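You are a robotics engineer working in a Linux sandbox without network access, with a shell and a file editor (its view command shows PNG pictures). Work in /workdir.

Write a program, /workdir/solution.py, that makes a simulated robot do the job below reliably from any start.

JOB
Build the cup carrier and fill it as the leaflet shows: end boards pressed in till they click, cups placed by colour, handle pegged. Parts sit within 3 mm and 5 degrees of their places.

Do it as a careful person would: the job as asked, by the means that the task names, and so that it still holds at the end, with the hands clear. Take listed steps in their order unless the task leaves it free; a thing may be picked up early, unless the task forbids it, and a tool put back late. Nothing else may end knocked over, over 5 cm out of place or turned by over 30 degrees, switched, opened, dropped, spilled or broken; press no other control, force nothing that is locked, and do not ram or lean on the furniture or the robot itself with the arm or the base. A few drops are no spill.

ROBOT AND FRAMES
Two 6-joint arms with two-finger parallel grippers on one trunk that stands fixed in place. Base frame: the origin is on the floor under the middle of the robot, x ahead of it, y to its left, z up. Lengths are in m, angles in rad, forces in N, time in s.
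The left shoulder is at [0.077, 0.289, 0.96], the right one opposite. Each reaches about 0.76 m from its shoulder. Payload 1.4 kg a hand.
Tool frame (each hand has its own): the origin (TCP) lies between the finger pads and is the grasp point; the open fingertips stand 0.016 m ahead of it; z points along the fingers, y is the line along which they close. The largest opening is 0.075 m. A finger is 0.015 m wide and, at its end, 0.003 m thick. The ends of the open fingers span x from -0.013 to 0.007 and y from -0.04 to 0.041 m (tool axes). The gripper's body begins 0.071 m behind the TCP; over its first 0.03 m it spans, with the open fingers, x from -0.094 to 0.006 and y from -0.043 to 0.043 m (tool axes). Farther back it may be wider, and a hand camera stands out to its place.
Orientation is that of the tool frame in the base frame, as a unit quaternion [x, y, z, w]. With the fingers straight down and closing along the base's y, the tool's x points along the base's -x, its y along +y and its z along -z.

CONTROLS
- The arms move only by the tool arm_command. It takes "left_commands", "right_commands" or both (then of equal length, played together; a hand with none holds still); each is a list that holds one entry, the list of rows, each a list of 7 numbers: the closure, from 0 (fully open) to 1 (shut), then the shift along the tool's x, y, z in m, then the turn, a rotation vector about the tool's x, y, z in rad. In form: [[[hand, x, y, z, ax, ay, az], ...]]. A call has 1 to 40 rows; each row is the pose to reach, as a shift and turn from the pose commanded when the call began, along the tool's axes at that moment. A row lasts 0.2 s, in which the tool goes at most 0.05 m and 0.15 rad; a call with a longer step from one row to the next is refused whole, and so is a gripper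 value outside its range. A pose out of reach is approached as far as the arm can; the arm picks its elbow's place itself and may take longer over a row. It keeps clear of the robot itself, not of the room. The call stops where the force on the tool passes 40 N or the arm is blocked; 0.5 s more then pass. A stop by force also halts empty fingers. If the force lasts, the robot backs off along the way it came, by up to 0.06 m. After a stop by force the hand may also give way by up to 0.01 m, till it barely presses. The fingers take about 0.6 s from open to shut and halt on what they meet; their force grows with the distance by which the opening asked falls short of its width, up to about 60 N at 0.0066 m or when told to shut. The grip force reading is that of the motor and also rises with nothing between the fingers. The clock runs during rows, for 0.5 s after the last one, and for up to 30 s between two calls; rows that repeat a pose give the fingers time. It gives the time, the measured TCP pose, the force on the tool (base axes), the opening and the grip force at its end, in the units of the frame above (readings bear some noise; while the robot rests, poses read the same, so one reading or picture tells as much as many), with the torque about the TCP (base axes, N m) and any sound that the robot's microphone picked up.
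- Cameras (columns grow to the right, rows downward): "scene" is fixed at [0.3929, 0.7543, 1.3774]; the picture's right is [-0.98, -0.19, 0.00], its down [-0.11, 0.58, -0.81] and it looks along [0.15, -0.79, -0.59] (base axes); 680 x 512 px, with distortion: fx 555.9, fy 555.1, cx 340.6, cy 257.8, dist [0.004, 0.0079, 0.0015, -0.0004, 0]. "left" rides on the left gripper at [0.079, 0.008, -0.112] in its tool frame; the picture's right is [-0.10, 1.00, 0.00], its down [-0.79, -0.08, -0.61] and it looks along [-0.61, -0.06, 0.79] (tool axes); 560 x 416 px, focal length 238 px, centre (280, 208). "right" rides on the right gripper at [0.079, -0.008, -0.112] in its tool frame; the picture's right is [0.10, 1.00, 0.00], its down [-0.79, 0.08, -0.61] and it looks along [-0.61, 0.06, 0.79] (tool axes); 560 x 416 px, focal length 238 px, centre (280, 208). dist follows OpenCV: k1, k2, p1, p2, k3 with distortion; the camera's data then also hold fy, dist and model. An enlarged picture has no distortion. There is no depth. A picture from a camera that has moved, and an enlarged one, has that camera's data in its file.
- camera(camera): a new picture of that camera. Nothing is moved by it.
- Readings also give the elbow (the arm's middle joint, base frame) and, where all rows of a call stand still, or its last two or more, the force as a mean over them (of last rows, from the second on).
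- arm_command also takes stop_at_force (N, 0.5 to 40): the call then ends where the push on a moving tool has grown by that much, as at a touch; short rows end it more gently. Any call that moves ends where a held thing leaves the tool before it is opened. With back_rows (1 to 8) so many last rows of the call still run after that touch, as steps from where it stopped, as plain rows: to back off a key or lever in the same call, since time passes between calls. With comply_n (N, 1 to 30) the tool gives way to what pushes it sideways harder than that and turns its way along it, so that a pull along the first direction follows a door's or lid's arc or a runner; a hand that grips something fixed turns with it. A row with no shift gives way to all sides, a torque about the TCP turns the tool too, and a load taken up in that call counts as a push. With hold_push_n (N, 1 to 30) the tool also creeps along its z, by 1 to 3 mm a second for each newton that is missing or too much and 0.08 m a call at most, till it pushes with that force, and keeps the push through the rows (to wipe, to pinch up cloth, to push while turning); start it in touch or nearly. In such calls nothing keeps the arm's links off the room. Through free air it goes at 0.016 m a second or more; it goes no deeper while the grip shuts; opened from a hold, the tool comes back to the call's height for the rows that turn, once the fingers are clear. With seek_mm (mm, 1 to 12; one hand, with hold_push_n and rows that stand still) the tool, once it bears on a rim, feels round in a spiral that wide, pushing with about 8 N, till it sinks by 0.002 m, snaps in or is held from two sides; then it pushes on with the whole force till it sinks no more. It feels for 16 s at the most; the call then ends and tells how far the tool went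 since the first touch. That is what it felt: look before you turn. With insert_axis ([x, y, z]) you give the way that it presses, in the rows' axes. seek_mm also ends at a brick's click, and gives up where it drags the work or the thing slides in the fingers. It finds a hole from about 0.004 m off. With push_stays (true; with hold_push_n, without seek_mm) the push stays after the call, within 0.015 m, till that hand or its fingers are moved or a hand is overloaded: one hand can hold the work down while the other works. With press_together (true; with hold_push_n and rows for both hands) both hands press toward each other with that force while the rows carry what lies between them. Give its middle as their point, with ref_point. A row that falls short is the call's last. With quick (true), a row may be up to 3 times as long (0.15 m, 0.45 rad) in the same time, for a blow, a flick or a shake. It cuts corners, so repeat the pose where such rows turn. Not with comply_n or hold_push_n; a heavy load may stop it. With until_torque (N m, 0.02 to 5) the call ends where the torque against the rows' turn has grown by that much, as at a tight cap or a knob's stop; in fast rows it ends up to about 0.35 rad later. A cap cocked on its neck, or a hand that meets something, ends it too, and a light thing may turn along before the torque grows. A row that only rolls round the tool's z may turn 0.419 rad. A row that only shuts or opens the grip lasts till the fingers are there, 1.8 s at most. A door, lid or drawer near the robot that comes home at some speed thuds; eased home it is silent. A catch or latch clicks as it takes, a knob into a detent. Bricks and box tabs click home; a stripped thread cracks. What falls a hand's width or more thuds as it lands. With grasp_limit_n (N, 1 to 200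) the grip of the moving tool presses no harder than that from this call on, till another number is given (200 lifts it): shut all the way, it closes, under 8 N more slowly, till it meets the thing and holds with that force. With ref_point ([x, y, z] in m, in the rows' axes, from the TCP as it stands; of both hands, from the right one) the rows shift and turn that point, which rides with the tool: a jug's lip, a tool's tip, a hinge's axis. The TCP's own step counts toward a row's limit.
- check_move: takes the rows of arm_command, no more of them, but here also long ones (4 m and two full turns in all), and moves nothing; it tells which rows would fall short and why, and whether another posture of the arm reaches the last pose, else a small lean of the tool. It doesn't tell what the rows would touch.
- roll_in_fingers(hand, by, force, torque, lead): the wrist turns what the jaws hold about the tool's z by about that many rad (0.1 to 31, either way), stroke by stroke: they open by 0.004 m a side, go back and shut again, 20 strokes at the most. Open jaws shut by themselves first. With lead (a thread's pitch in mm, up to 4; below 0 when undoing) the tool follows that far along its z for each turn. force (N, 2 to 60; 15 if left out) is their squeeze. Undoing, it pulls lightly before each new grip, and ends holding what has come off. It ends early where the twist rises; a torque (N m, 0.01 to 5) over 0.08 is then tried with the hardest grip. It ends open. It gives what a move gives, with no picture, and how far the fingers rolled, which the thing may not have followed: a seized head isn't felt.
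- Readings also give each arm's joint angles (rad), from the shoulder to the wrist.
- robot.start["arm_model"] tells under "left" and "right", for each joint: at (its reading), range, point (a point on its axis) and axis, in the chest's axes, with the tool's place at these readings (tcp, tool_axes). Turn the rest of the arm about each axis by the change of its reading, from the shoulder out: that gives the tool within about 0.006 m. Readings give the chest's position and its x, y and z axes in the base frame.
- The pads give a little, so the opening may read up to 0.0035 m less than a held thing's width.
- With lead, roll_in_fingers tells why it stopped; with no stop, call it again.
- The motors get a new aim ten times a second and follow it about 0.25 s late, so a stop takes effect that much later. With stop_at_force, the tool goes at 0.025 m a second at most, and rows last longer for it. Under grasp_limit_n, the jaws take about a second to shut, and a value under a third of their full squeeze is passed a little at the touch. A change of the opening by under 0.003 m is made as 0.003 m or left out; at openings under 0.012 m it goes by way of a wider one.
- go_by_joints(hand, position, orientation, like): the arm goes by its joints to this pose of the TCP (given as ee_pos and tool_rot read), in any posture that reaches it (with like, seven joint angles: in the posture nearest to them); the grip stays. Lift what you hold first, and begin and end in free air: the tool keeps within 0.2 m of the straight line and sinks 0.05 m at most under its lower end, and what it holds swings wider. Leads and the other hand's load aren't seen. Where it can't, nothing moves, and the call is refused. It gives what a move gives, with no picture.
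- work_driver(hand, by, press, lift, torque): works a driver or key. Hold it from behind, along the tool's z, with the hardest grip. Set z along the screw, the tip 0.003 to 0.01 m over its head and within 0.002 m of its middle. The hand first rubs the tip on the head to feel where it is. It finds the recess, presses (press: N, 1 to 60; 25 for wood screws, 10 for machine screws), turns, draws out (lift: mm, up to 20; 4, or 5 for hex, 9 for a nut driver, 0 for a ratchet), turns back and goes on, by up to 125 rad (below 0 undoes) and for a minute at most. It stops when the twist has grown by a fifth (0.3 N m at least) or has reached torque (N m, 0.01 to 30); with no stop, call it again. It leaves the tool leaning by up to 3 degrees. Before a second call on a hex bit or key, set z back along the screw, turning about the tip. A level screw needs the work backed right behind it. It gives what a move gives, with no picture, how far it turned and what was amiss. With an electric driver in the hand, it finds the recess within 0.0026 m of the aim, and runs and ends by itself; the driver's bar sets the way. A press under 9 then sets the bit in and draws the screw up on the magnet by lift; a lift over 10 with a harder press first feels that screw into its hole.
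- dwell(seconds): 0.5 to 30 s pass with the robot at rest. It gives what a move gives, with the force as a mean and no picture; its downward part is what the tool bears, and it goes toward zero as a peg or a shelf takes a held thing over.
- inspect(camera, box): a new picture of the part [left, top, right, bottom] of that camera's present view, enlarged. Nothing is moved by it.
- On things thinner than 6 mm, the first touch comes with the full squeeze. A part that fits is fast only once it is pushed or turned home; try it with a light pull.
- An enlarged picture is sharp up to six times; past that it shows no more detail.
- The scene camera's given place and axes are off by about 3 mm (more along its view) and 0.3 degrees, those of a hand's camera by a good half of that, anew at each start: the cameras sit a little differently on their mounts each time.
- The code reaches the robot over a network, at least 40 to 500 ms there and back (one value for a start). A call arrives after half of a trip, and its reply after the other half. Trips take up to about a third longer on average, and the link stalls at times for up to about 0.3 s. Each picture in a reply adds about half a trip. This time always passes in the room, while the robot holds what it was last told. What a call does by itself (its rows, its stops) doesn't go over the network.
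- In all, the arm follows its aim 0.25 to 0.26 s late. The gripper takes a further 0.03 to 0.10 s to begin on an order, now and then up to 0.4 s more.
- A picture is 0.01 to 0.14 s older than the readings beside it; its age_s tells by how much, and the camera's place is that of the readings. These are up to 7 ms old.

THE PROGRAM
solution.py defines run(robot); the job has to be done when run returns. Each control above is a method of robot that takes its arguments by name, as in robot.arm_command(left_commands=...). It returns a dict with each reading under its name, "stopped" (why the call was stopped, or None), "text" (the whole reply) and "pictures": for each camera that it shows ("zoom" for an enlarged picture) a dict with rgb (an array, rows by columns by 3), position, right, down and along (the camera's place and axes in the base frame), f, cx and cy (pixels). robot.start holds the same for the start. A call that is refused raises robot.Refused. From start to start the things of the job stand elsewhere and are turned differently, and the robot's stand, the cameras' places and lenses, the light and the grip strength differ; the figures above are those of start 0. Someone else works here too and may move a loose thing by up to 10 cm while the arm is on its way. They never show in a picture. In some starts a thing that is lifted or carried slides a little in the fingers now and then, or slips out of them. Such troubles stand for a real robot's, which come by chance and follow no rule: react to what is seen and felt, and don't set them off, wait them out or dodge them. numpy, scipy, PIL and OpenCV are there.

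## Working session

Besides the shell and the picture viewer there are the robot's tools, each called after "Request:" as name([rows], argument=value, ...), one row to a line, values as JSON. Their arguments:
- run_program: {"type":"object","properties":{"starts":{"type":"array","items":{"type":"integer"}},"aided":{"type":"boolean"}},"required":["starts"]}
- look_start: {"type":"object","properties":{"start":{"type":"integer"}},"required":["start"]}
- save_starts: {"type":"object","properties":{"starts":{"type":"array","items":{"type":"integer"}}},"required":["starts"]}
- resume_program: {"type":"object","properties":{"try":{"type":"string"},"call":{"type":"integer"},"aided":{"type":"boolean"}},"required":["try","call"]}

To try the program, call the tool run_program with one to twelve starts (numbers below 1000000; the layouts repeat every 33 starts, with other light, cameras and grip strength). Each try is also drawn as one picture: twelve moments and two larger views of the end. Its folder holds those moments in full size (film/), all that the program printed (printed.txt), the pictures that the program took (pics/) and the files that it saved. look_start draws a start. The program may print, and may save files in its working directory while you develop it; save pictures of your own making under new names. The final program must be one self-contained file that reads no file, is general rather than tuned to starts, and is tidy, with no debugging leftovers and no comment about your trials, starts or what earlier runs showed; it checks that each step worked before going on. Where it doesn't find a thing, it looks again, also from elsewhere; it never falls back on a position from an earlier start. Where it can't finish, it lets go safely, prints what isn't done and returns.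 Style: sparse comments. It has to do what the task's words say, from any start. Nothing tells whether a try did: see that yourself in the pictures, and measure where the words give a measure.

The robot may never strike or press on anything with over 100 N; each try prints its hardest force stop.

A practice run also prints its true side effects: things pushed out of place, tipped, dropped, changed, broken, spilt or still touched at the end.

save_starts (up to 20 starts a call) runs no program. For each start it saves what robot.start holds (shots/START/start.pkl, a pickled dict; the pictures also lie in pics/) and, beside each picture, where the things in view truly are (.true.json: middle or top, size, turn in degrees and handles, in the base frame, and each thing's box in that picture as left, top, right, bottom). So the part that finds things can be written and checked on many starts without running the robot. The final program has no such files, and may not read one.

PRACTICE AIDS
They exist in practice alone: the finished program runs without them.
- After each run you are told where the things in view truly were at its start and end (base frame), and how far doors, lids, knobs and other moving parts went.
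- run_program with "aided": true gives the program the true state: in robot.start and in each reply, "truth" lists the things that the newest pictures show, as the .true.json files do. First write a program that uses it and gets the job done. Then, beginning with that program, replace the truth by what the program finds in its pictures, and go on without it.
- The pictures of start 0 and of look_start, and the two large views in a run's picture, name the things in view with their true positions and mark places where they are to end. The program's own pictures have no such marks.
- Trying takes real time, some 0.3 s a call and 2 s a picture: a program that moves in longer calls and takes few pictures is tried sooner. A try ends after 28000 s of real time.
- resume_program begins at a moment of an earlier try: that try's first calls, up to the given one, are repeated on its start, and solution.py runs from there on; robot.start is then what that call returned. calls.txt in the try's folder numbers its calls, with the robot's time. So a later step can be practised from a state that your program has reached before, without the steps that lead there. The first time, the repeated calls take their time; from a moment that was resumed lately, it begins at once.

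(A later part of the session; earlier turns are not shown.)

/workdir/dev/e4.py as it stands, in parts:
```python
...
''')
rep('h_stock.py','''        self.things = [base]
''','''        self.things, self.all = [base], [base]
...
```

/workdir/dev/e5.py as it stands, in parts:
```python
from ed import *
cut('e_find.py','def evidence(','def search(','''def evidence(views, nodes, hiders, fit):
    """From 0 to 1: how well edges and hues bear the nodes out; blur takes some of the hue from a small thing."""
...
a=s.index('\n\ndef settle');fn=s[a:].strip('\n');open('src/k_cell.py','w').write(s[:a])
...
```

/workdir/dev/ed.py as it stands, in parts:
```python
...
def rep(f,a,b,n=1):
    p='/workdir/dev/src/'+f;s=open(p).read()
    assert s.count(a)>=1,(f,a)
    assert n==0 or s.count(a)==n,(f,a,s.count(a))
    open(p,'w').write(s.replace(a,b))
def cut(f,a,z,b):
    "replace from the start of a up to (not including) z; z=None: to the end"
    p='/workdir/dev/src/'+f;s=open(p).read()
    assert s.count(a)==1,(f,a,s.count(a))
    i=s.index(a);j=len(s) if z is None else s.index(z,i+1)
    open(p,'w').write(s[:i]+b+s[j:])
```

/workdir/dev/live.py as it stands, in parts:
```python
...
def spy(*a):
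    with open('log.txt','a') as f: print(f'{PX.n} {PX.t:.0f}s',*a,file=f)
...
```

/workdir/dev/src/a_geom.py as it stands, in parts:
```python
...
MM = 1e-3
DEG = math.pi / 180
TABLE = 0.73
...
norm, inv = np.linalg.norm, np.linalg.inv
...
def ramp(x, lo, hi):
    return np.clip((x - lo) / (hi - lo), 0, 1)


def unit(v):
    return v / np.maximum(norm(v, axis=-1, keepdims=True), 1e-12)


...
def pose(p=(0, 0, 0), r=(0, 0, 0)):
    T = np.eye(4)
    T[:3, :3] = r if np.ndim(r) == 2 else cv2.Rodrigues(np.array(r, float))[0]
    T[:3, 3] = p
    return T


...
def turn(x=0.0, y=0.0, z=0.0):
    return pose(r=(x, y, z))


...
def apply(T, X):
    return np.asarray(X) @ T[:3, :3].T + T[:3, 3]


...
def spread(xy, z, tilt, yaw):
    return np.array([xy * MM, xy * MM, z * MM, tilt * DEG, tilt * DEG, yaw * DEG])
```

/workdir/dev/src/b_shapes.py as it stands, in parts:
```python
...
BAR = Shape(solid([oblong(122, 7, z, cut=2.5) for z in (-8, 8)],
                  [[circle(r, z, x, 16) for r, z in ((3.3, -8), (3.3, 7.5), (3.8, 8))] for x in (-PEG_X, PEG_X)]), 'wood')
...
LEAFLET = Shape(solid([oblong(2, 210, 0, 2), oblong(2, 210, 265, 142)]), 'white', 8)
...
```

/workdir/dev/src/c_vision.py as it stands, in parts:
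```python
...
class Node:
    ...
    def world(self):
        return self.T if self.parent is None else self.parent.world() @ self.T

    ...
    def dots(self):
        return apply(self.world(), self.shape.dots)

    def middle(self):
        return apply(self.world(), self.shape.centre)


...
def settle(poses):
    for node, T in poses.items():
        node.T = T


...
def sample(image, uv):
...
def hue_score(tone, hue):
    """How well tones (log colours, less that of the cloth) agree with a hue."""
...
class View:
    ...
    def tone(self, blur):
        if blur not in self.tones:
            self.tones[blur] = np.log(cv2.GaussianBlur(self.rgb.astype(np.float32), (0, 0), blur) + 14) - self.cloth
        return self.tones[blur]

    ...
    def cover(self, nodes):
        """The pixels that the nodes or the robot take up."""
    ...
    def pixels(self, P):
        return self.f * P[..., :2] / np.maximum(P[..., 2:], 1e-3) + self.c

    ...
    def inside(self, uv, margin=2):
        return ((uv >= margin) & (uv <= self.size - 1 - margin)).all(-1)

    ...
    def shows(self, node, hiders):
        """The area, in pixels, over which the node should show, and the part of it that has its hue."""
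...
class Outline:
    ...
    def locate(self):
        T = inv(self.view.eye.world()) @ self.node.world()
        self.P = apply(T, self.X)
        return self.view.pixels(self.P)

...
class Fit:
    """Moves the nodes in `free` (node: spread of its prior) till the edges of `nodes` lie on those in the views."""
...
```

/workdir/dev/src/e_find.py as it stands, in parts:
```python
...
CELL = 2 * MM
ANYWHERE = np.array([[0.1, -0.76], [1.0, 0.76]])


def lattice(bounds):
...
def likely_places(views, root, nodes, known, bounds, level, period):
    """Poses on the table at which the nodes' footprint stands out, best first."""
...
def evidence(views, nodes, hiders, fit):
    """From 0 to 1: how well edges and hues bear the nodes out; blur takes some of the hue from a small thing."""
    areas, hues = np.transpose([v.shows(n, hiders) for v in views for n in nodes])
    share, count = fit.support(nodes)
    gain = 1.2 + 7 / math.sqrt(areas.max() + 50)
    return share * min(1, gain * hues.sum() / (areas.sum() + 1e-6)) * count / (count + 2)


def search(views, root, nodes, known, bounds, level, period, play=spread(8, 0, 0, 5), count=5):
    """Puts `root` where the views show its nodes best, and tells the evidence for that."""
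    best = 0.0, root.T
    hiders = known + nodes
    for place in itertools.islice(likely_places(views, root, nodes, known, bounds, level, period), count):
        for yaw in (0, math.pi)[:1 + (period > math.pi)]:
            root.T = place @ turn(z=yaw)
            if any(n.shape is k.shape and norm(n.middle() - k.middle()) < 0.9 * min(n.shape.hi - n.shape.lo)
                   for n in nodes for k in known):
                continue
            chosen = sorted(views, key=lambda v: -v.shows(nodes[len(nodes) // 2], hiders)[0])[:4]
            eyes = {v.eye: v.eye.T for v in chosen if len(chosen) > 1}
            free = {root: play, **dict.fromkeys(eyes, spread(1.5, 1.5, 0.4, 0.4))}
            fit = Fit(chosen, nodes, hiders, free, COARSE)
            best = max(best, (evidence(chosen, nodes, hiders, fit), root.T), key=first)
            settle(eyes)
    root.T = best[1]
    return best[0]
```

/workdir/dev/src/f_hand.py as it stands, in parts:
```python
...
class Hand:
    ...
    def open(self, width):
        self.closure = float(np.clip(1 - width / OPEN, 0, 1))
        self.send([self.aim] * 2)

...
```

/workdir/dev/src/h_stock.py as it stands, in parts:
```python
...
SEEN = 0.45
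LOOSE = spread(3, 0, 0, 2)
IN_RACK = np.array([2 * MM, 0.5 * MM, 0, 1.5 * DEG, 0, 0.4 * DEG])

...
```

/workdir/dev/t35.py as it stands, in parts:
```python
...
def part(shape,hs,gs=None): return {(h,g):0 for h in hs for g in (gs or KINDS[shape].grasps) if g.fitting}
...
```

```bash
cd /workdir/dev; cat src/m_job.py
```

```text
# ---------------------------------------------------------------- the job

DETOUR = 8
EASY = 4.5


def unhandiness(places):
    """How badly the carrier stands for the steps to come: it is best near the robot, and crosswise."""
    x, y, askew = places[..., 0, 3], places[..., 1, 3], np.arcsin(np.minimum(abs(places[..., 0, 0]), 1))
    return 40 * np.maximum(x - 0.38, 0) + 20 * abs(y) + 5 * np.maximum(askew - 0.25, 0)


class Job(Handling):
    def __init__(self, robot):
        super().__init__(robot)
        self.steps, self.off, self.drags = [], {}, 0
        self.troubles, self.mends = Counter(), Counter()

    def begin(self):
        base = Node('base', BASE)
        views = survey(self.hands, base) or survey(self.hands, base)
        if not views:
            raise Failed('the base was not found')
        self.base = loose('base', BASE, base.T)
        stock = Stock(views, self.base)
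        self.things, self.stock, self.bounds = stock.things, stock.all, stock.bounds
        self.steps = [stock.plates[:3], stock.plates[3:5], stock.plates[5:], stock.cups, [stock.bar], stock.pegs]
        self.cups, self.bar, self.pegs = stock.cups, stock.bar, stock.pegs

    def host(self, shape):
        return self.bar if shape is PEG else self.base

    def fitted(self, part):
        return part.chain()[-1] is self.base.parent

    def vacant(self, shape):
        taken = [n.world()[:3, 3] for n in self.family(self.base) if n.shape is shape]
        host = self.host(shape)
        frame = host.world() if self.fitted(host) else self.base.world() @ PLACES[BAR][0]
        return [T for T in frame @ np.array(PLACES[shape]) if all(norm(T[:3, 3] - p) > 0.015 for p in taken)]

    def picks(self, part):
        for hand in self.hands:
            if hand.load is part:
                return {(hand, hand.grasp): Option(part.world(), None, 0)}
        return reach(self.spaces(part), part.shape, [part.world()])

    def puts(self, part):
        return reach(self.spaces(part), part.shape, self.vacant(part.shape), True)

    def prospects(self, places, parts, picks):
        """For each place of the carrier, what it would cost to fill each seat of these parts."""
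        to_base, costs = inv(self.base.world()), []
        around = tree_of(*(apply(to_base, n.dots()) for n in self.family(self.base)))
        for shape in dict.fromkeys(part.shape for part in parts):
            keys = [(hand, grasp) for hand in self.hands for grasp in KINDS[shape].grasps if grasp.fitting]
            partners = {key: DETOUR for key in keys if shape in RESTS}
            for part, key in itertools.product(parts, keys):
                if part.shape is shape and key in picks[part]:
                    partners[key] = min(partners.get(key, np.inf), picks[part][key].cost)
            costs += [outlook(places, shape, to_base @ T, partners, around) for T in self.vacant(shape)]
        return np.minimum(costs, 30)

    def plan_drag(self, parts, picks):
        """A way to slide the carrier to where the parts go in more easily, if that is worth it."""
        carrier, foot = self.family(self.base), self.base.parent
        handles = [n for n in carrier if n.shape is END] or [n for n in carrier if n.shape is LONG]
        start = foot.T
        filled, ahead = any(n in carrier for n in self.cups), parts[0].shape in (LONG, CROSS, END)
        if parts[0] in self.cups and not filled:
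            parts = parts + [n for n in (self.bar, *self.pegs) if n in self.things]
            picks = {**picks, **{n: self.picks(n) for n in parts if n not in picks}}
        costs = self.prospects(start[None], parts, picks)[:, 0]
        now = costs.sum() + 20 * (not self.puts(parts[0]))
        easy = costs.max() < 14 and now < EASY * len(parts) and ahead * unhandiness(start) < 4
        if not handles or easy or filled and now < costs.sum() + 1 and costs.max() < 20:
            return None
        floor, outline = Floor([n for n in self.things if n not in carrier], self.bounds), sparse(BASE.dots, 0.012)
        least = min(0.012, floor.room(start[None], outline)[0] - 2 * MM)
        places = floor.places([[0.32, -0.12], [0.58, 0.13]], 0.02, yaw_of(start) + np.arange(-105, 106, 15) * DEG, outline, 0.014)
        if not len(places):
            return None
        moves = np.array([twist(inv(start) @ T) for T in places])
        costs = (self.prospects(places, parts, picks).sum(0) + ahead * unhandiness(places)
                 + 1.5 + 0.15 * len(carrier) + 4 * norm(moves[:, :2], axis=1) + 0.4 * abs(moves[:, 5]))
        grips = [(handle, *key, pick) for handle in handles
                 for key, pick in reach(self.spaces(handle), handle.shape, [handle.world()]).items() if key[1].fitting]
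        spaces = {hand: self.space(hand, carrier, False) for hand in self.hands}
        best = now + ahead * unhandiness(start) - 1, None
        for k in np.argsort(costs):
            if costs[k] > best[0] - 0.5:
                break
            stations = np.array([between(start, places[k], s) for s in np.linspace(0, 1, 13)])
            if floor.room(stations, outline).min() < least:
                continue
            ways = []
            for handle, hand, grasp, pick in grips:
                tools = stations @ inv(start) @ pick.part @ grasp.T
                joints, cost = awkwardness(hand, np.vstack([tools, [shift(z=HOVER) @ tools[-1]]]))
                ways.append((costs[k] + 0.3 * (cost + pick.cost + grasp.cost), joints, (handle, hand, grasp, pick, stations)))
            for cost, joints, plan in sorted(ways, key=first):
                if cost < best[0] and spaces[plan[1]].passes(joints[::3], hull_at(plan[2].width), 0.012):
                    foot.T = places[k]
                    best = min(best, (cost + 20 * (not self.puts(parts[0])), plan), key=first)
                    foot.T = start
                    break
        spy('drag', round(now, 1), round(best[0], 1), best[1] and (tw(start), tw(best[1][-1][-1]), best[1][0].name, best[1][1].name))  #DBG
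        return best[1]

    def plan_relay(self, part, picks, puts):
        """A spot on the table to which one grasp can bring the part and from which another can put it in."""
        if part.shape not in RESTS or not picks or not puts:
            return np.inf, None, None, None, None
        rest = RESTS[part.shape][0][0]
        yaws = np.arange(0, max(RESTS[part.shape][0][2], 1), 20) * DEG
        floor = Floor([n for n in self.things if n is not part], self.bounds)
        places = floor.places([[0.22, -0.52], [0.62, 0.53]], 0.03, yaws, sparse(apply(rest, part.shape.dots), 0.015), 0.025)
        costs = sum(outlook(places, part.shape, rest, {key: o.cost for key, o in ends.items()}) for ends in (picks, puts))
        costs = costs + 3 * norm(places[:, :2, 3] - part.middle()[:2], axis=1)
        spaces, best, tried = self.spaces(part), (np.inf, None, None, None, None), []
        for k in np.argsort(costs):
            if costs[k] > best[0] - 1 or costs[k] == np.inf or len(tried) > 40:
                break
            if all(norm(places[k] - T) > 0.05 for T in tried):
                tried.append(places[k])
                there = reach(spaces, part.shape, [places[k] @ rest], only={*picks, *puts})
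                cost, *plan = pair(picks, there)
                best = min(best, (cost + pair(there, puts)[0], *plan), key=first)
        return best

    def plan_handover(self, giver):
        """A pose in which to hold a part out, and the grasp with which the other hand takes it there."""
        part, taker, puts = giver.load, self.other(giver), self.puts(giver.load)
        kind, hold = KINDS[part.shape], inv(part.world()) @ giver.tool.T
        random, backs = np.random.default_rng(len(self.troubles)), np.array([shift(z=-k * 0.04) for k in range(3)])
        poses = np.tile(np.eye(4), (30000, 1, 1))
        poses[:, :3, :3] = Rotation.from_quat(random.normal(size=(len(poses), 4))).as_matrix()
        poses[:, :3, 3] = random.uniform([0.3, -0.1, 0.88], [0.52, 0.1, 1.05], (len(poses), 3))
        poses = poses @ pose(-part.shape.centre)
        giving, costs = awkwardness(giver, poses[:, None] @ hold @ backs[:2])
        poses, giving, costs = (a[np.argsort(costs)[:2500]] for a in (poses, giving, costs))
        fingers, plans = tree_of(apply(hold, hull_at(giver.grasp.wide))), []
        for grasp, spin in itertools.product(kind.grasps, kind.turns[::len(kind.turns) // 8 or 1]):
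            gap = min(nearest(fingers, apply(spin @ grasp.T @ back, hull_at(grasp.wide))) for back in backs[:2])
            if gap > 0.014:
                taking, total = awkwardness(taker, poses[:, None] @ spin @ grasp.T @ backs)
                total += costs + grasp.cost + tightness(gap - 0.008)
                total += puts[taker, grasp].cost if (taker, grasp) in puts else 2 * DETOUR + 3 * (not grasp.fitting)
                plans += [(total[k], giving[k], grasp, spin, taking[k]) for k in np.argsort(total)[:25]]
        near, clear = self.space(taker, [part], False), self.space(giver, shy=False)
        for cost, joints, grasp, spin, taking in sorted(plans, key=first)[:1500]:
            hull, load = hull_at(grasp.wide), np.vstack([hull_at(giver.grasp.wide), apply(inv(hold), part.shape.dots)])
            near.other, near.shyness = tree_of(*(n.dots() for n in giver.ghost(joints[0]))), 0
            if (cost < np.inf and near.apart(taking[-1], hull) > 0.029 and clear.gap(joints[0], load) > 0.025
                    and min(near.gap(q, hull) for q in taking) > 0.013):
                spy('handover', round(cost, 1), tw(grasp.T), joints[0], taking[0])  #DBG
                return joints[0], grasp, spin, taking[-1]
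        return None

    def plan_rake(self, bar):
        """A stroke of shut fingers that swings one end of a far bar toward the robot."""
        floor, outline = Floor([n for n in self.things if n is not bar], self.bounds), sparse(BAR.dots, 0.01)
        spaces, best = self.spaces(bar), (np.inf, None)
        for space, T, angle in itertools.product(spaces, alike(BAR, [bar.world()]), (15, 28, 42)):
            hand, hull = space.hand, hull_at(0)
            shoulder = apply(inv(T), hand.limbs[0].T[:3, 3])
            side = -np.sign(shoulder[1])
            swings = [T @ shift(x=0.07) @ turn(z=side * a * DEG) @ shift(x=-0.07) for a in np.linspace(0, angle, 5)]
            if floor.room(np.array(swings[1:]), outline).min() < 0.006:
                continue
            after = min([12] + [o.cost + key[1].cost for key, o in reach(spaces, BAR, swings[-1:]).items()])
            after += 25 * norm(apply(swings[-1], [-0.1, 0, 0]) - hand.limbs[0].T[:3, 3])
            for heading, lean in itertools.product(range(-45, 46, 15), (10, 20, 30, 37, 43, 48)):
                tool = hanging(0, 0, 0, math.atan2(-shoulder[1], -0.1 - shoulder[0]) / DEG + heading, lean)
                X = apply(tool, hull)
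                tips = X[X[:, 2] < X[:, 2].min() + 0.016]
                if norm(tips[:, :2], axis=1).max() > 0.05:
                    continue
                x, y, _ = tips[np.argmin(side * tips[:, 1])]
                tool = shift(-0.1 - x, side * 0.015 - y, -0.005 - X[:, 2].min()) @ tool
                tools = [pose((S @ tool)[:3, 3], (T @ tool)[:3, :3]) for S in swings]
                away = shift(*(side * 0.012 * swings[-1][:3, 1])) @ tools[-1]
                joints, cost = awkwardness(hand, np.array([shift(z=HOVER) @ tools[0], *tools, away, shift(z=HOVER) @ away]))
                cost = cost + after + 8 * tool[1, 2] ** 2
                if cost < best[0] and min(space.gap(q, hull, 0) for q in joints) > 0.008:
                    best = cost, (hand, joints, swings[-1])
        spy('rake', round(best[0], 1), best[1] and (tw(bar.world()), tw(best[1][2]), best[1][0].name))  #DBG
        return best[1]

    def put(self, hand, option, seat):
        self.make_room(hand, option.joints)
        Fitting(self, hand.load, hand, hand.grasp, seat).run()
        self.drags = 0

    def set_right(self, part):
        """Goes back to a part that seems to have shifted in its seat."""
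        seat, options = part.parent, reach(self.spaces(part), part.shape, [part.world()], True)
        if options:
            (hand, grasp), option = min(options.items(), key=lambda o: o[0][1].cost + o[1].cost)
            relabel(part, option.part)
            self.make_room(hand, option.joints)
            hand.open(grasp.narrow)
            Fitting(self, part, hand, grasp, seat).run()

    def review(self):
        """Looks at the whole carrier with both hands, and tells how far each part is off its place."""
        carrier = self.family(self.base)
        tops = np.vstack([apply(n.world(), n.shape.dots[n.shape.facing[:, 2] > 0.9][::15]) for n in carrier if n.shape.hue != 'wood'])
        hands = [hand for hand in self.hands if self.watch(hand, tops, [self.other(hand).q])] or self.hands
        self.look([(hand, np.vstack([corners(n) for n in carrier])) for hand in hands], self.base)
        off = {n: norm(misfit(n), axis=1).max() for n in carrier[1:]}
        spy('review', [(n.name, round(d / MM, 1)) for n, d in off.items()])  #DBG
        return off

    def mend(self, off):
        """Sets right one of the parts that are off their places; tells whether there was one to try."""
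        for part in off:
            part = self.pegs[0] if part is self.bar and self.fitted(self.pegs[0]) else part
            if self.mends[part] < 3:
                self.mends[part] += 1
                self.set_right(part)
                return True
        return False

    def touch_up(self):
        while True:
            self.off = self.review()
            if not self.mend([n for n in self.off if self.off[n] > KINDS[n.shape].leeway + 0.3 * MM]):
                return

    def renew_hold(self, hand):
        part = hand.load
        if part.shape in (LONG, CROSS, END):
            return self.shift_grip(hand, *self.plan_shift(hand, self.puts(part)))
        *_, option = self.plan_relay(part, self.picks(part), self.puts(part))
        return self.set_down(hand, option) if option else self.put_aside(hand)

    def advance(self, parts):
        """Does the next thing that brings one of these parts nearer to its seat."""
        held = [hand.load for hand in self.hands if hand.load]
        if not any(part in self.things for part in parts):
            self.find_again(parts[0])
        parts = [part for part in parts if part in self.things]
        picks = {part: self.picks(part) for part in held or parts}
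        if not held and self.drags < 3 and (plan := self.plan_drag(parts, picks)):
            self.drags += 1
            self.drag(*plan)
            return any(map(self.fitted, self.cups)) and self.touch_up()
        puts = {part: self.puts(part) for part in picks}
        plans = {part: pair(picks[part], puts[part]) for part in picks}
        part = min(plans, key=lambda p: plans[p][0] + 5 * (p.shape.hue == 'white'))
        plan, direct = plans[part], True
        if plan[0] > 11:
            for p in picks:
                relay = self.plan_relay(p, picks[p], puts[p])
                if relay[0] + 1 < plan[0]:
                    part, plan, direct = p, relay, False
        cost, hand, grasp, pick, put = plan
        if hand is None:
            if held:
                return self.renew_hold(next(iter(picks[part]))[0])
            if part.shape is BAR and puts[part] and (plan := self.plan_rake(part)):
                return self.rake(part, *plan)
            raise Failed(f'the {part.name} is out of reach')
        spy('PLAN', part.name, hand.name, direct, round(cost, 1), tw(grasp.T), pick.gap, put.gap, put.joints[0])  #DBG
        host = self.host(part.shape)
        seat = seated(inv(host.world()) @ put.part, host, KINDS[part.shape].play)
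        if not held:
            self.take(part, hand, grasp, pick)
        if direct:
            self.put(hand, put, seat)
            if part in self.cups and all(map(self.fitted, self.cups)):
                self.touch_up()
        else:
            self.set_down(hand, put)

    def recover(self, upset):
        """Looks for what is lost; where the same trouble keeps coming, a held part is taken anew."""
        key = str(upset), sum(map(len, self.left()))
        self.troubles[key] += 1
        if self.troubles[key] > 6:
            raise Failed(f'{upset}, time and again')
        for hand in self.hands:
            if upset.lost and hand.load is upset.lost:
                self.empty(hand)
            elif hand.load and self.troubles[key] in (2, 4):
                self.renew_hold(hand)
            elif hand.load and self.troubles[key] == 5:
                upset.lost = hand.load
                self.put_aside(hand)
        if upset.lost:
            self.find_again(upset.lost)

    def left(self):
        return [[part for part in step if not self.fitted(part)] for step in self.steps]

    def proceed(self):
        """Does one more thing; tells whether that was the last."""
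        raised = [n for n in self.family(self.base)[1:] if -(misfit(n) @ KINDS[n.shape].way).mean() > 2.5 * MM]
        if not any(hand.load for hand in self.hands) and self.mend(raised):
            return False
        if parts := next(filter(None, self.left()), None):
            self.advance(parts)
        else:
            self.touch_up()
        return not parts

    def work(self):
        upset = None
        for _ in range(90):
            checkpoint(self)  #DBG
            try:
                if upset:
                    upset, last = None, upset
                    self.recover(last)
                if self.proceed():
                    return
            except Upset as trouble:
                print(trouble)
                spy('UPSET', trouble)  #DBG
                upset = trouble
        raise Failed('it takes too many goes')

    def put_aside(self, hand):
        """Lowers what a hand still holds onto a free spot of the table, and lets go."""
        floor = Floor([n for n in self.things if n is not hand.load], self.bounds)
        X = hand.load.dots() - hand.tool.T[:3, 3]
        places = floor.places([[0.25, -0.5], [0.6, 0.5]], 0.03, [0], sparse(X, 0.015), 0.03).reshape(-1, 4, 4)
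        tools = np.array([pose(T[:3, 3] - EZ * X[:, 2].min(), hand.tool.T[:3, :3]) for T in places]).reshape(-1, 4, 4)
        joints, cost = awkwardness(hand, np.stack([tools, shift(z=HOVER) @ tools], 1))
        for k in np.argsort(cost)[:min(10, np.isfinite(cost).sum())]:
            if self.space(hand).gap(joints[k, 0], hull_at(OPEN)) > 0.01:
                self.travel(hand, joints[k, 1])
                hand.slide(tools[k], 0.2)
                break
        self.empty(hand)

    def finish(self):
        """Leaves the hands empty and clear, and says what isn't done."""
        for hand, tidy in itertools.product(self.hands, (self.put_aside, self.empty, self.park)):
            try:
                if hand.load or tidy == self.park:
                    tidy(hand)
            except (Failed, hand.robot.Refused) as trouble:
                print(trouble)
        missing = [part.name for parts in self.left() for part in parts] if self.steps else ['everything']
        askew = [f'{part.name} by {d / MM:.1f} mm' for part, d in self.off.items() if d > 3 * MM]
        if missing:
            print('not put in:', ', '.join(missing))
        if askew:
            print('off its place:', ', '.join(askew))
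        if self.off and not missing and not askew:
            print('the carrier is built, filled and pegged')

    def empty(self, hand):
        part = hand.load
        part.parent, part.T = Node('foot', T=levelled(shift(*part.middle())), play=LOOSE), np.eye(4)
        self.let_go(hand, min(OPEN, hand.grasp.width + 0.02))


def run(robot):
    job = Job(robot)
    try:
        job.begin()
        job.work()
    except (Failed, robot.Refused) as trouble:
        print('giving up:', trouble)
    job.finish()
```

```bash
cd /workdir/dev; cat build.py spy.py live.py off2.py dbg.py ed.py; cat t64.py | head -30
```

```text
import glob,sys
src=[open(f).read().strip('\n') for f in sorted(glob.glob('/workdir/dev/src/*.py'))]
text='\n\n\n'.join(src)+'\n'
if 'final' in sys.argv:
    text=''.join(l for l in text.splitlines(True) if '#DBG' not in l)
else:
    r=[a for a in sys.argv[1:] if a.endswith('.pkl')]
    text+=f'\nRESUME={r[0] if r else None!r}\n'+open('/workdir/dev/spy.py').read()+open('/workdir/dev/live.py').read()+''.join(open(a).read() for a in sys.argv[1:] if a.endswith('.py'))
compile(text,'solution.py','exec')
open('/workdir/solution.py','w').write(text);print(len(text.splitlines()),'lines')
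import os,time,pickle,io
def spy(*a): print('  .',*a,flush=True)
def spy_reply(hand,reply): pass
def spy_look(*a): pass
def spy_fit(*a): pass
def checkpoint(*a): pass
def tw(T): d=twist(T); return np.round(np.r_[d[:3]*1e3,d[3:]/DEG],1)
def _named():
    G=globals();N={k:v for k,v in G.items() if isinstance(v,Shape) or (isinstance(v,type) and k in('Node','View','Hand','Job','Stock','Cell','Grasp','Option'))}
    for k in('FINGERS','LIMBS'): N.update({f'{k}{i}':s for i,s in enumerate(G[k])})
    N.update({f'g{j}_{i}':g for j,k in enumerate(KINDS.values()) for i,g in enumerate(k.grasps)})
    N.update({'cup'+k:s for k,s in CUPS.items()});return N
def dump(obj,f):
    ids={id(v):k for k,v in _named().items()}
    class P(pickle.Pickler):
        def persistent_id(s,o): return 'robot' if hasattr(type(o),'is_robot') and not isinstance(o,type) else ids.get(id(o))
    with open(f,'wb') as o: P(o).dump(obj)
def undump(f,robot=None):
    N=_named();N['robot']=robot
    class U(pickle.Unpickler):
        def persistent_load(s,k): return N[k]
    return U(open(f,'rb')).load()
def draw(view,nodes,hiders,sc=2,fit=None,gain=.7):
    im=cv2.resize((255*(view.rgb/255.)**gain).astype(np.uint8),None,fx=sc,fy=sc,interpolation=cv2.INTER_CUBIC)
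    for o in ([o for o in fit.lines if o.view is view] if fit else [Outline(view,n,hiders,7) for n in nodes]):
        if not len(o.X):continue
        uv=o.locate()
        if not fit:o.aim()
        for i,(u,a,s) in enumerate(zip(uv,o.along,o.span)):
            col=(0,255,255) if not fit else (0,255,0) if o.hold[i]>.4 else (255,0,255)
            p,q=[tuple(np.round(((u+k*a*s*.15+.5)*sc-.5)*16).astype(int)) for k in (-1,1)]
            cv2.line(im,p,q,col,1,cv2.LINE_AA,4)
    return im
def spy_move(*a): pass
def spy_views(*a): pass
np.set_printoptions(legacy='1.25',precision=4,suppress=True,linewidth=200)
class Proxy:
    is_robot=True;truth=[]
    def __init__(s,r): s.r,s.start,s.Refused,s.n,s.t=r,r.start,r.Refused,0,0
    def __getattr__(s,k):
        def f(**a):
            s.n+=1;out=getattr(s.r,k)(**a);s.t=out.get('time_s',s.t);s.truth=(s.truth+[out['truth']])[-2:] if 'truth' in out and k in('camera','inspect') else s.truth;return out
        return f
def spy(*a):
    with open('log.txt','a') as f: print(f'{PX.n} {PX.t:.0f}s',*a,file=f)
def spy_reply(hand,reply):
    t=[l for l in reply['text'].splitlines() if not l.startswith(('left_','right_','time_s','chest','left joints','right joints'))]
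    if t: spy('   reply',hand.name,' | '.join(t)[:260])
def spy_look(job,views,*a):
    for v in views: v.tones={}
    dump((job,views,*a),f'look{PX.n:04d}.pkl')
def spy_fit(job,views,fit,subject):
    with open('truth.pkl','ab') as f: pickle.dump(dict(n=PX.n,truth=PX.truth[-len(views):],subject=job.things.index(subject),held=[job.things.index(h.load) for h in job.hands if h.load],est=[(n.name,n.world(),n.middle(),n.chain()[-1] is job.base.parent) for n in job.things]),f)
    ims=[draw(v,None,None,1,fit) for v in views];h=max(i.shape[0] for i in ims)
    cv2.imwrite(f'look{PX.n:04d}.jpg',np.hstack([np.pad(i,((0,h-i.shape[0]),(0,0),(0,0))) for i in ims])[...,::-1])
def checkpoint(job): spy('checkpoint');dump((job,PX.n),f'ck{PX.n:04d}.pkl')
def spy_move(h,before,drag,pace,free):
    with open('moves.pkl','ab') as f: pickle.dump(dict(n=PX.n,side=h.side,q0=before,q=h.q,goal=h.goal,drag=drag,sag=h.sag.copy(),push=h.push,pace=pace,free=free,load=h.load and h.load.name,force=h.force),f)
_run=run
def run(robot):
    global PX
    PX=Proxy(robot);t=time.time()
    try:
        if RESUME:
            job,PX.n=undump(RESUME,PX);Job.begin=lambda s:s.__dict__.update(job.__dict__);_run(PX)
        else: _run(PX)
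    except Exception as e:
        import traceback;spy(traceback.format_exc());print('EXC',repr(e))
    spy('end',round(time.time()-t),round(time.process_time()))
def spy_views(views,family,known):
    cv2.imwrite(f'look{PX.n:04d}.jpg',draw(views[-1],family,family+known,1)[...,::-1])
    for v in views: v.tones={}
    dump((views,family,known),f'find{PX.n:04d}.pkl')
from off import *
VERB=len(sys.argv)>2
if not VERB: spy=lambda *a:None;import dbg;dbg.spy=spy
class Dry(Job):
    def go(s,hand,q):
        s.make_room(hand,[q]);p=s.way_to(hand,q)
        if p is None: s.park(s.other(hand));p=s.way_to(hand,q)
        if p is None: s.out+='(noway)'
        hand.q=hand.goal=q;hand.refresh()
    def park(s,h): h.q=h.goal=backward(h.side,stance(h,PARKED))[0];h.refresh()
    def take(s,part,hand,grasp,pick):
        hand.width=grasp.width+KINDS[part.shape].spare[0];s.go(hand,pick.joints[-1]);s.c=pick.cost+grasp.cost;part.T=inv(part.parent.world())@hand.tool.T@inv(grasp.T);s.hold(part,hand,grasp);hand.width=grasp.width
    def touch_up(s): return {}
    def put(s,hand,o,seat):
        s.go(hand,o.joints[-1]);p=hand.load;host=s.host(p.shape);p.parent=seat;s.drags=0;p.T=np.eye(4);hand.load=None
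        s.out+=f' {p.name}{hand.name[0]}{s.c+o.cost:.0f}'
    def set_down(s,hand,o):
        s.go(hand,o.joints[-1]);p=hand.load;rest=RESTS[p.shape][0][0]
        p.parent=Node('foot',T=flat(*o.part[:2,3],yaw_of(o.part) if p.shape is not PEG else math.atan2(*o.part[1::-1,2])),play=LOOSE);p.T=rest;hand.load=None
        s.out+=f' ~{p.name}{hand.name[0]}{s.c+o.cost:.0f}'
    def drag(s,handle,hand,grasp,pick,st):
        s.go(hand,pick.joints[-1]);hand.q=hand.joints_for(shift(z=HOVER)@st[-1]@inv(st[0])@pick.part@grasp.T)[0];hand.refresh()
        s.base.parent.T=st[-1];s.out+=f' [{st[-1][0,3]:.2f},{st[-1][1,3]:.2f},{wrap(yaw_of(st[-1])/DEG-90,180)+90:.0f}]'
    def rake(s,bar,hand,joints,T):
        s.go(hand,joints[0]);hand.q=joints[-1];hand.refresh();bar.parent.T=T@inv(bar.T);s.out+=' RAKE'+hand.name[0]
def dry(n):
    H,S=world(n);J=Dry.__new__(Dry);J.hands=H;J.things=S.things;J.base=S.base;J.bar=S.bar
    E=pickle.load(open('env.pkl','rb'))[n];J.bounds=E['bounds'];J.things.append(loose('leaflet',LEAFLET,E['leaflet']))
    if E['stand'] is not None: J.things.append(loose('stand',STAND,E['stand']))
    if os.path.exists(f'st{n}.pkl'):
        for p,T in zip(S.pegs,[T for k,T in pickle.load(open(f'st{n}.pkl','rb'))['T'] if k=='peg']): p.T=RESTS[PEG][int(T[2,2]>.5)][0];p.parent.T=T@inv(p.T)
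    J.cups,J.pegs,J.off,J.drags,J.troubles,J.mends=S.cups,S.pegs,{},0,Counter(),Counter();J.steps=[S.plates[:3],S.plates[3:5],S.plates[5:],S.cups,[S.bar],S.pegs];B=S.base.world()
    J.out=f'{n:2d} [{B[0,3]:.2f},{B[1,3]:.2f},{wrap(yaw_of(B)/DEG-90,180)+90:.0f}]';t=time.time()
    try: J.work()
    except Failed as e: J.out+=' FAILED '+str(e)
    print(J.out,f'({time.time()-t:.0f}s)',flush=True);return J
if __name__=='__main__':
    for n in eval(sys.argv[1]): dry(n)
import glob,pickle,json,sys,time
for f in sorted(glob.glob('/workdir/dev/src/*.py')): exec(compile(open(f).read(),f,'exec'),globals())
exec(open("/workdir/dev/spy.py").read())
np.set_printoptions(precision=4,suppress=True,linewidth=190)
def load(s): return pickle.load(open(f'/workdir/shots/{s}/start.pkl','rb'))
def truth(s):
    T={}
    for c in ['scene','left','right']:
        for t in json.load(open(f'/workdir/shots/{s}/pics/000_{c}.true.json'))['things']: T[(t['name'],tuple(t['centre']))]=t
    return list(T.values())
def tnodes(tr):
    N={}
    g=lambda n:[t for t in tr if t['name']==n]
    t=g('carrier base')[0];N['base']=Node('base',BASE,flat(*t['centre'][:2],t['yaw']*DEG))
    L=g('long slat');C=g('cross slat')
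    pts=np.array([t['centre'][:2] for t in sorted(L+C,key=lambda t:t['centre'][1])]);d=unit(pts[-1]-pts[0]);yaw=math.atan2(d[1],d[0])-math.pi/2
    c=pts.mean(0)+d*.036
    N['rack']=Node('rack',RACK,flat(*c,yaw))
    for i,s in enumerate([LONG]*3+[CROSS]*2+[END]*2): N[f'p{i}']=Node(f'p{i}',s,shift(0,(i-3)*.036,.006),N['rack'])
    t=g('handle bar')[0];N['bar']=Node('bar',BAR,flat(*t['centre'][:2],t['yaw']*DEG,.738))
    for i,t in enumerate(g('tall tea cup')): N[f'c{i}']=Node(f'c{i}',CUPS['white'],flat(*t['centre'][:2],0))
    return N
def grid(ims,cols,f='/workdir/dev/v/a.png'):
    h=max(i.shape[0] for i in ims);w=max(i.shape[1] for i in ims)
    ims=[np.pad(i,((0,h-i.shape[0]),(0,w-i.shape[1]),(0,0))) for i in ims]
    while len(ims)%cols: ims.append(ims[0]*0)
    cv2.imwrite(f,np.vstack([np.hstack(ims[i:i+cols]) for i in range(0,len(ims),cols)])[...,::-1])
import sys
def rep(f,a,b,n=1):
    p='/workdir/dev/src/'+f;s=open(p).read()
    assert s.count(a)>=1,(f,a)
    assert n==0 or s.count(a)==n,(f,a,s.count(a))
    open(p,'w').write(s.replace(a,b))
def cut(f,a,z,b):
    "replace from the start of a up to (not including) z; z=None: to the end"
    p='/workdir/dev/src/'+f;s=open(p).read()
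    assert s.count(a)==1,(f,a,s.count(a))
    i=s.index(a);j=len(s) if z is None else s.index(z,i+1)
    open(p,'w').write(s[:i]+b+s[j:])
from dbg import *
def stream(f):
    with open(f,'rb') as o:
        while True:
            try: yield pickle.load(o)
            except EOFError: return
if __name__=='__main__':
  for m in stream('../runs/023_start2/moves.pkl'):
    if 178<=m['n']<=185 or 221<=m['n']<=228: print(m['n'],m['q0'].round(2),m['goal'].round(2),((m['q']-m['goal'])*1e3).round(),m['force'],m['pace'])
```

```bash
cd /workdir; ls runs | tr '\n' ' '; echo; ls runs/023_start1 | tr '\n' ' ' | head -c 3000; echo; tail -n 25 runs/023_start1/log.txt | cut -c1-260
```

```text
002_start1 004_start8 005_start8 006_start0 006_start16 006_start23 007_start8 008_start1 008_start23 008_start5 009_start1 010_start1 011_start0 011_start1 011_start12 011_start14 011_start15 011_start16 011_start21 011_start28 011_start3 011_start5 012_start1 012_start14 013_start1 013_start14 013_start5 014_start1 015_start1 016_start1 016_start12 016_start14 017_start1 017_start12 017_start14 018_start1 018_start12 018_start14 019_start1 019_start12 019_start14 020_start14 021_start14 022_start0 022_start1 022_start12 022_start15 022_start16 022_start5 023_start0 023_start1 023_start10 023_start12 023_start15 023_start16 023_start2 023_start4 023_start6 023_start7 023_start8 023_start9 024_start1 024_start14 024_start5 025_start2 026_start2 
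calls.txt ck0032.pkl ck0068.pkl ck0084.pkl ck0115.pkl ck0145.pkl ck0194.pkl ck0207.pkl ck0236.pkl ck0247.pkl ck0259.pkl ck0271.pkl ck0282.pkl ck0293.pkl ck0304.pkl ck0316.pkl film film.png find0211.pkl find0214.pkl find0216.pkl find0218.pkl find0220.pkl find0222.pkl log.txt look0035.jpg look0035.pkl look0037.jpg look0037.pkl look0044.jpg look0044.pkl look0047.jpg look0047.pkl look0054.jpg look0054.pkl look0063.jpg look0063.pkl look0068.jpg look0068.pkl look0072.jpg look0072.pkl look0074.jpg look0074.pkl look0084.jpg look0084.pkl look0088.jpg look0088.pkl look0090.jpg look0090.pkl look0099.jpg look0099.pkl look0102.jpg look0102.pkl look0110.jpg look0110.pkl look0115.jpg look0115.pkl look0118.jpg look0118.pkl look0120.jpg look0120.pkl look0130.jpg look0130.pkl look0133.jpg look0133.pkl look0140.jpg look0140.pkl look0145.jpg look0145.pkl look0148.jpg look0148.pkl look0150.jpg look0150.pkl look0161.jpg look0161.pkl look0164.jpg look0164.pkl look0169.jpg look0169.pkl look0176.jpg look0176.pkl look0181.jpg look0181.pkl look0189.jpg look0189.pkl look0194.jpg look0194.pkl look0197.jpg look0197.pkl look0199.jpg look0199.pkl look0211.jpg look0214.jpg look0216.jpg look0218.jpg look0220.jpg look0222.jpg look0225.jpg look0225.pkl look0227.jpg look0227.pkl look0236.jpg look0236.pkl look0239.jpg look0239.pkl look0241.jpg look0241.pkl look0250.jpg look0250.pkl look0252.jpg look0252.pkl look0262.jpg look0262.pkl look0264.jpg look0264.pkl look0274.jpg look0274.pkl look0276.jpg look0276.pkl look0285.jpg look0285.pkl look0287.jpg look0287.pkl look0296.jpg look0296.pkl look0298.jpg look0298.pkl look0307.jpg look0307.pkl look0309.jpg look0309.pkl moves.pkl pics printed.txt solution.py truth.pkl 
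287 551s look [2.1] [0.62] 31 [-0.2 -0.6  6.8 -0.1  0.4  0. ] [0.84, 0.85, 0.84] 0.47 [0.47]
289 555s at [-2.   0.7 -5.8 -0.1 -0.2 -0.1]
290 557s shut 0.0 [-2.2 -0.4 -5.7  0.2 -0.3 -0.2]
293 563s UPSET the cross slat was missed
293 563s checkpoint
293 563s drag 5.0 8.3 None
293 563s PLAN cross slat left True 5.0 [ 26.8   0.   45.2   0.  162.    0. ] 0.008018475287106502 0.016999490806824863 [0.607  1.0498 0.9826 0.9927 1.8265 1.132 ]
294 565s travel left [0, 1, 0]
296 567s look [1.4] [0.63] 20 [ 0.1  0.9 -7.2 -0.5  0.2  0.1] [0.74, 0.89, 0.89] 0.52 [0.52]
298 569s look [1.9] [0.59] 7 [-0.1  1.  -0.2  0.2 -0.  -0.1] [0.82, 0.83, 0.82] 0.48 [0.48]
300 574s at [ -4.7   0.7 -13.4  -0.1   0.    0.1]
301 576s shut 0.0 [ -8.9  -0.7 -12.6   0.5  -1.1  -0.3]
304 581s UPSET the cross slat was missed
304 581s checkpoint
304 581s drag 5.0 8.2 None
304 581s PLAN cross slat left True 5.0 [-36.    0.   44.5   0.  175.    0. ] 0.008155709174715236 0.014184883915461974 [0.6484 1.0638 0.998  1.0697 1.6266 1.1928]
305 584s travel left [0, 1, 0]
307 586s look [1.3] [0.67] 46 [ 0.1 -0.7 -0.7 -0.1 -0.4  0. ] [0.89, 0.95, 0.94] 0.58 [0.58]
309 588s look [2.1] [0.66] 8 [ 0.6 -0.4 -1.7 -0.5 -0.3  0. ] [0.95, 0.92, 0.92] 0.58 [0.58]
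312 594s at [  0.   -0.7 -14.7  -0.1   0.2   0.2]
313 596s shut 0.0 [ -1.   -1.2 -14.9   0.5   0.   -0.1]
316 601s UPSET the cross slat was missed
316 601s checkpoint
316 601s travel left [0, 1, 0]
317 606s end 686 68
```

```bash
cd /workdir/dev; cat > e9.py <<'EOF'
from ed import *
open('src/e_find.py','a').write('''

class Traces:
    """The patches of a hue and the edges in a view that the known things don't account for."""

    def __init__(self, view, hue, known):
        self.view, self.from_world = view, inv(view.eye.world())
        P = apply(self.from_world, np.vstack([n.dots() for n in known]))
        P = P[view.inside(view.pixels(P)) & (P[:, 2] > 0.02)]
        depth, fresh = np.ones((2, *view.rgb.shape[:2]), np.float32)
        np.minimum.at(depth, tuple(np.round(view.pixels(P)).astype(int).T[::-1]), P[:, 2])
        depth = cv2.erode(depth, np.ones((5, 5))) * (1 - view.cover([]))
        for line in (Outline(view, n, known, 2) for n in known):
            fresh[tuple(np.round(line.locate()).astype(int).T[::-1])] = 0
        down, right = np.gradient(view.tone(0.7), axis=(0, 1))
        edges = ((right + 1j * down) ** 2).mean(2)
        edges *= ramp(abs(edges) ** 0.5, 0.012, 0.06) / (abs(edges) + 1e-9) * cv2.erode(fresh, np.ones((4, 4)))
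        own = hue_score(view.tone(0.7), hue)
        area = own * (2 - view.cover([n for n in known if n.shape.hue == hue])) - 1
        self.depth, self.maps = depth, np.dstack([area, edges.real * own.clip(0.3), edges.imag * own.clip(0.3)])

    def blur(self, sigma):
        maps = cv2.GaussianBlur(self.maps.astype(np.float32), (0, 0), sigma) * np.float32([1, sigma + 1, sigma + 1])
        self.blurred = np.dstack([maps, self.depth])

    def score(self, poses, marks):
        """How much of the traces a part would account for at each pose; marks are (point, two normals, way)."""
        T = (self.from_world @ poses).astype(np.float32)
        P, n1, n2, way = (np.einsum('pij,kj->pki', T[:, :3, :3], m, optimize=True) for m in marks)
        P += T[:, None, :3, 3]
        uv, z = self.view.pixels(P), np.maximum(P[..., 2], 0.1)
        area, cos, sin, depth = np.moveaxis(sample(self.blurred, uv), -1, 0)
        front = np.maximum(-np.minimum((n1 * P).sum(-1), (n2 * P).sum(-1)), 0)
        u, v = np.moveaxis(way[..., :2] - way[..., 2:] * P[..., :2] / z[..., None], -1, 0)
        along = (cos * (v * v - u * u) - 2 * sin * u * v) / (np.hypot(u, v) + 1e-9)
        worth = np.where(marks[3].any(1), (front > 0) * along, area * front / z) / z
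        return (worth * (self.view.inside(uv) & (z < depth + 0.01))).sum(1)


def marks_on(shape, random, count=120):
    """Sample points on the faces and on the sharp edges of a shape, weighted by what they stand for."""
    k = random.choice(len(shape.dots), count)
    faces = shape.dots[k], *[shape.facing[k] * len(shape.dots) * (3.5 * MM) ** 2 / count] * 2, 0 * shape.dots[k]
    length = norm(shape.b - shape.a, axis=1) * shape.sharp
    k = random.choice(len(length), count, p=length / length.sum())
    way = (shape.b - shape.a)[k]
    edges = (shape.a[k] + way * random.random((count, 1)), shape.n1[k], shape.n2[k],
             unit(way) * length.sum() * EDGE_WORTH / count)
    return np.concatenate([faces, edges], 1).astype(np.float32)


EDGE_WORTH = 5 * MM


def jolted(poses, centre, shifts, turns):
    moves = np.tile(np.eye(4), (len(poses), 1, 1))
    moves[:, :3, :3] = Rotation.from_rotvec(turns).as_matrix()
    moves[:, :3, 3] = centre + shifts - moves[:, :3, :3] @ centre
    return poses @ moves


def fallen_poses(views, part, known, count=4000):
    """Poses in which a part may have come to rest, best first: many guesses, each of which climbs by itself."""
    shape, random = part.shape, np.random.default_rng(len(views))
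    traces, marks = [Traces(view, shape.hue, known) for view in views], marks_on(shape, random)
    X = np.vstack([n.dots() for n in known if n.shape is not LEAFLET])
    tops = np.full((300, 400), TABLE)
    np.maximum.at(tops, tuple(((X[:, :2] - ANYWHERE[0]) / 0.004).astype(int).clip(0, [299, 399]).T), X[:, 2])

    def judge(poses):
        X = np.einsum('pij,kj->pki', poses[:, :3, :3], marks[0], optimize=True) + poses[:, None, :3, 3]
        cells = ((X[..., :2] - ANYWHERE[0]) / 0.004).astype(int).clip(0, [299, 399])
        drop = np.minimum(X[..., 2].min(1) - TABLE, np.maximum((X[..., 2] - tops[cells[..., 0], cells[..., 1]]).min(1), 0))
        poses[:, 2, 3] -= drop
        return sum(t.score(poses, marks) for t in traces)

    poses = np.tile(part.world(), (count, 1, 1))
    level = Rotation.from_euler('yxz', np.c_[random.integers(4, size=(count, 2)) * math.pi / 2, random.uniform(0, 7, count)])
    poses[::2, :3, :3] = level.as_matrix()[::2]
    poses[:, :3, 3] = part.middle() - poses[:, :3, :3] @ shape.centre
    poses[:, :3, 3] += random.normal(size=(count, 3)) * random.uniform(0.01, 0.1, (count, 1))
    poses = jolted(poses, shape.centre, 0, random.normal(size=(count, 3)) * random.random((count, 1)) ** 3)
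    for sigma, keep, rounds in ((4, 400, 16), (2.5, 150, 40), (1.3, 50, 80)):
        for t in traces:
            t.blur(sigma)
        worth = judge(poses)
        poses, worth = poses[np.argsort(-worth)[:keep]], -np.sort(-worth)[:keep]
        for _ in range(rounds):
            d = random.normal(size=(keep, 6)) * (random.random((keep, 6)) < 0.4) * sigma * 7 ** random.random((keep, 1)) * MM
            turns = d[:, 3:] / (shape.radius ** 2 - ((shape.hi - shape.lo) / 2) ** 2) ** 0.5
            turns[:, 0] += math.pi / 2 * random.integers(4, size=keep) * (random.random(keep) < 0.1)
            trial = jolted(poses, shape.centre, d[:, :3], turns)
            gain = judge(trial) - worth
            poses[gain > 0], worth = trial[gain > 0], worth + np.maximum(gain, 0)
    spy('fallen', (-np.sort(-worth)[:50:5] * 1e3).round(1))  #DBG
    while worth.max() > 0:
        best = poses[worth.argmax()]
        yield best
        worth[norm(apply(inv(best), poses[:, :3, :3] @ shape.centre + poses[:, :3, 3]) - shape.centre, axis=1) < 0.005] = 0


def comb(views, part, known):
    """Looks for a part that may lie anyhow; tells the evidence for the pose that it gives it."""
    best, foot, centre = (0.0, part.world()), part.parent, part.shape.centre
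    candidates = list(itertools.islice(fallen_poses(views, part, known), 4))
    part.T, foot.play = np.eye(4), STRAY
    for T, roll in itertools.product(candidates, range(0, 360, 90 if part.shape is BAR else 180)):
        foot.T = T @ pose(centre) @ turn(x=roll * DEG) @ pose(-centre)
        best = max(best, (weigh(views, foot, [part], known, 2 * STRAY), foot.T), key=first)
    foot.T = best[1]
    return best[0]
''')
cut('e_find.py','def search(','\n\nclass Traces','''def weigh(views, root, nodes, known, play):
    """Fits nodes that ride on `root` to the views that show them best, and tells the evidence for them."""
    hiders = known + nodes
    chosen = sorted(views, key=lambda v: -v.shows(nodes[len(nodes) // 2], hiders)[0])[:4]
    eyes = {v.eye: v.eye.T for v in chosen if len(chosen) > 1}
    fit = Fit(chosen, nodes, hiders, {root: play, **dict.fromkeys(eyes, spread(1.5, 1.5, 0.4, 0.4))})
    worth = evidence(chosen, nodes, hiders, fit)
    settle(eyes)
    taken = any(n.shape is k.shape and norm(n.middle() - k.middle()) < 0.9 * min(n.shape.hi - n.shape.lo)
                for n in nodes for k in known)
    return 0.0 if taken else worth


def search(views, root, nodes, known, bounds, level, period, play=spread(8, 0, 0, 5), count=5):
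    """Puts `root` where the views show its nodes best, and tells the evidence for that."""
    best = 0.0, root.T
    for place in itertools.islice(likely_places(views, root, nodes, known, bounds, level, period), count):
        for yaw in (0, math.pi)[:1 + (period > math.pi)]:
            root.T = place @ turn(z=yaw)
            best = max(best, (weigh(views, root, nodes, known, play), root.T), key=first)
    root.T = best[1]
    return best[0]
''')
rep('e_find.py',"ANYWHERE = np.array([[0.1, -0.76], [1.0, 0.76]])\n","ANYWHERE = np.array([[0.1, -0.76], [1.0, 0.76]])\nLOOSE, STRAY = spread(3, 0, 0, 2), spread(3, 3, 2, 2)\n")
rep('h_stock.py',"LOOSE = spread(3, 0, 0, 2)\n","")
EOF
python e9.py; ls ../runs/023_start{1,4,10,15}/find*; grep -h -n "again\b.*\[" ../runs/023_start{1,4,10,15}/log.txt | grep -v "     again" | cut -c1-150 | head -50
```

```text
../runs/023_start1/find0211.pkl
../runs/023_start1/find0214.pkl
../runs/023_start1/find0216.pkl
../runs/023_start1/find0218.pkl
../runs/023_start1/find0220.pkl
../runs/023_start1/find0222.pkl
../runs/023_start10/find0205.pkl
../runs/023_start10/find0208.pkl
../runs/023_start10/find0210.pkl
../runs/023_start10/find0213.pkl
../runs/023_start10/find0215.pkl
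../runs/023_start10/find0217.pkl
../runs/023_start10/find0219.pkl
../runs/023_start10/find0221.pkl
../runs/023_start10/find0223.pkl
../runs/023_start10/find0225.pkl
../runs/023_start10/find0227.pkl
../runs/023_start10/find0229.pkl
../runs/023_start10/find0231.pkl
../runs/023_start10/find0233.pkl
../runs/023_start10/find0235.pkl
../runs/023_start15/find0352.pkl
../runs/023_start4/find0105.pkl
../runs/023_start4/find0107.pkl
../runs/023_start4/find0110.pkl
../runs/023_start4/find0112.pkl
../runs/023_start4/find0115.pkl
159:211 402s again cross slat 1 0.39 [0.5693 0.1751 0.751 ]
161:214 408s again cross slat 2 0.43 [0.5547 0.2093 0.751 ]
163:216 414s again cross slat 3 0.45 [0.5583 0.172  0.751 ]
165:218 420s again cross slat 4 0.44 [0.5579 0.2081 0.751 ]
167:220 427s again cross slat 5 0.44 [0.5579 0.2081 0.751 ]
169:222 433s again cross slat 6 0.45 [0.5597 0.2093 0.751 ]
69:105 186s again long slat 1 0.3 [ 0.3135 -0.1243  0.755 ]
71:107 192s again long slat 2 0.3 [ 0.3186 -0.1319  0.755 ]
73:110 197s again long slat 3 0.31 [0.3219 0.1093 0.755 ]
75:112 204s again long slat 4 0.45 [0.3189 0.1231 0.755 ]
78:115 215s again long slat 5 0.55 [0.3139 0.0447 0.755 ]
157:205 368s again cross slat 1 0.48 [0.5509 0.3507 0.751 ]
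159:208 375s again cross slat 2 0.49 [0.4764 0.354  0.751 ]
161:210 380s again cross slat 3 0.4 [0.4817 0.3505 0.751 ]
163:213 391s again cross slat 4 0.4 [0.4817 0.3505 0.751 ]
165:215 398s again cross slat 5 0.44 [0.4765 0.3522 0.751 ]
167:217 403s again cross slat 6 0.19 [0.5419 0.5292 0.751 ]
169:219 409s again cross slat 7 0.2 [0.5019 0.5328 0.751 ]
171:221 413s again cross slat 8 0.2 [0.5019 0.5328 0.751 ]
173:223 421s again cross slat 9 0.2 [0.5019 0.5328 0.751 ]
175:225 428s again cross slat 10 0.2 [0.5027 0.5307 0.751 ]
177:227 434s again cross slat 11 0.2 [0.5027 0.5307 0.751 ]
179:229 440s again cross slat 12 0.19 [0.5586 0.5296 0.751 ]
181:231 447s again cross slat 13 0.19 [0.5586 0.5296 0.751 ]
183:233 454s again cross slat 14 0.19 [0.5586 0.5296 0.751 ]
185:235 458s again cross slat 15 0.19 [0.5586 0.5296 0.751 ]
272:352 641s again green cup 1 0.81 [ 0.4792 -0.3004  0.766 ]
```

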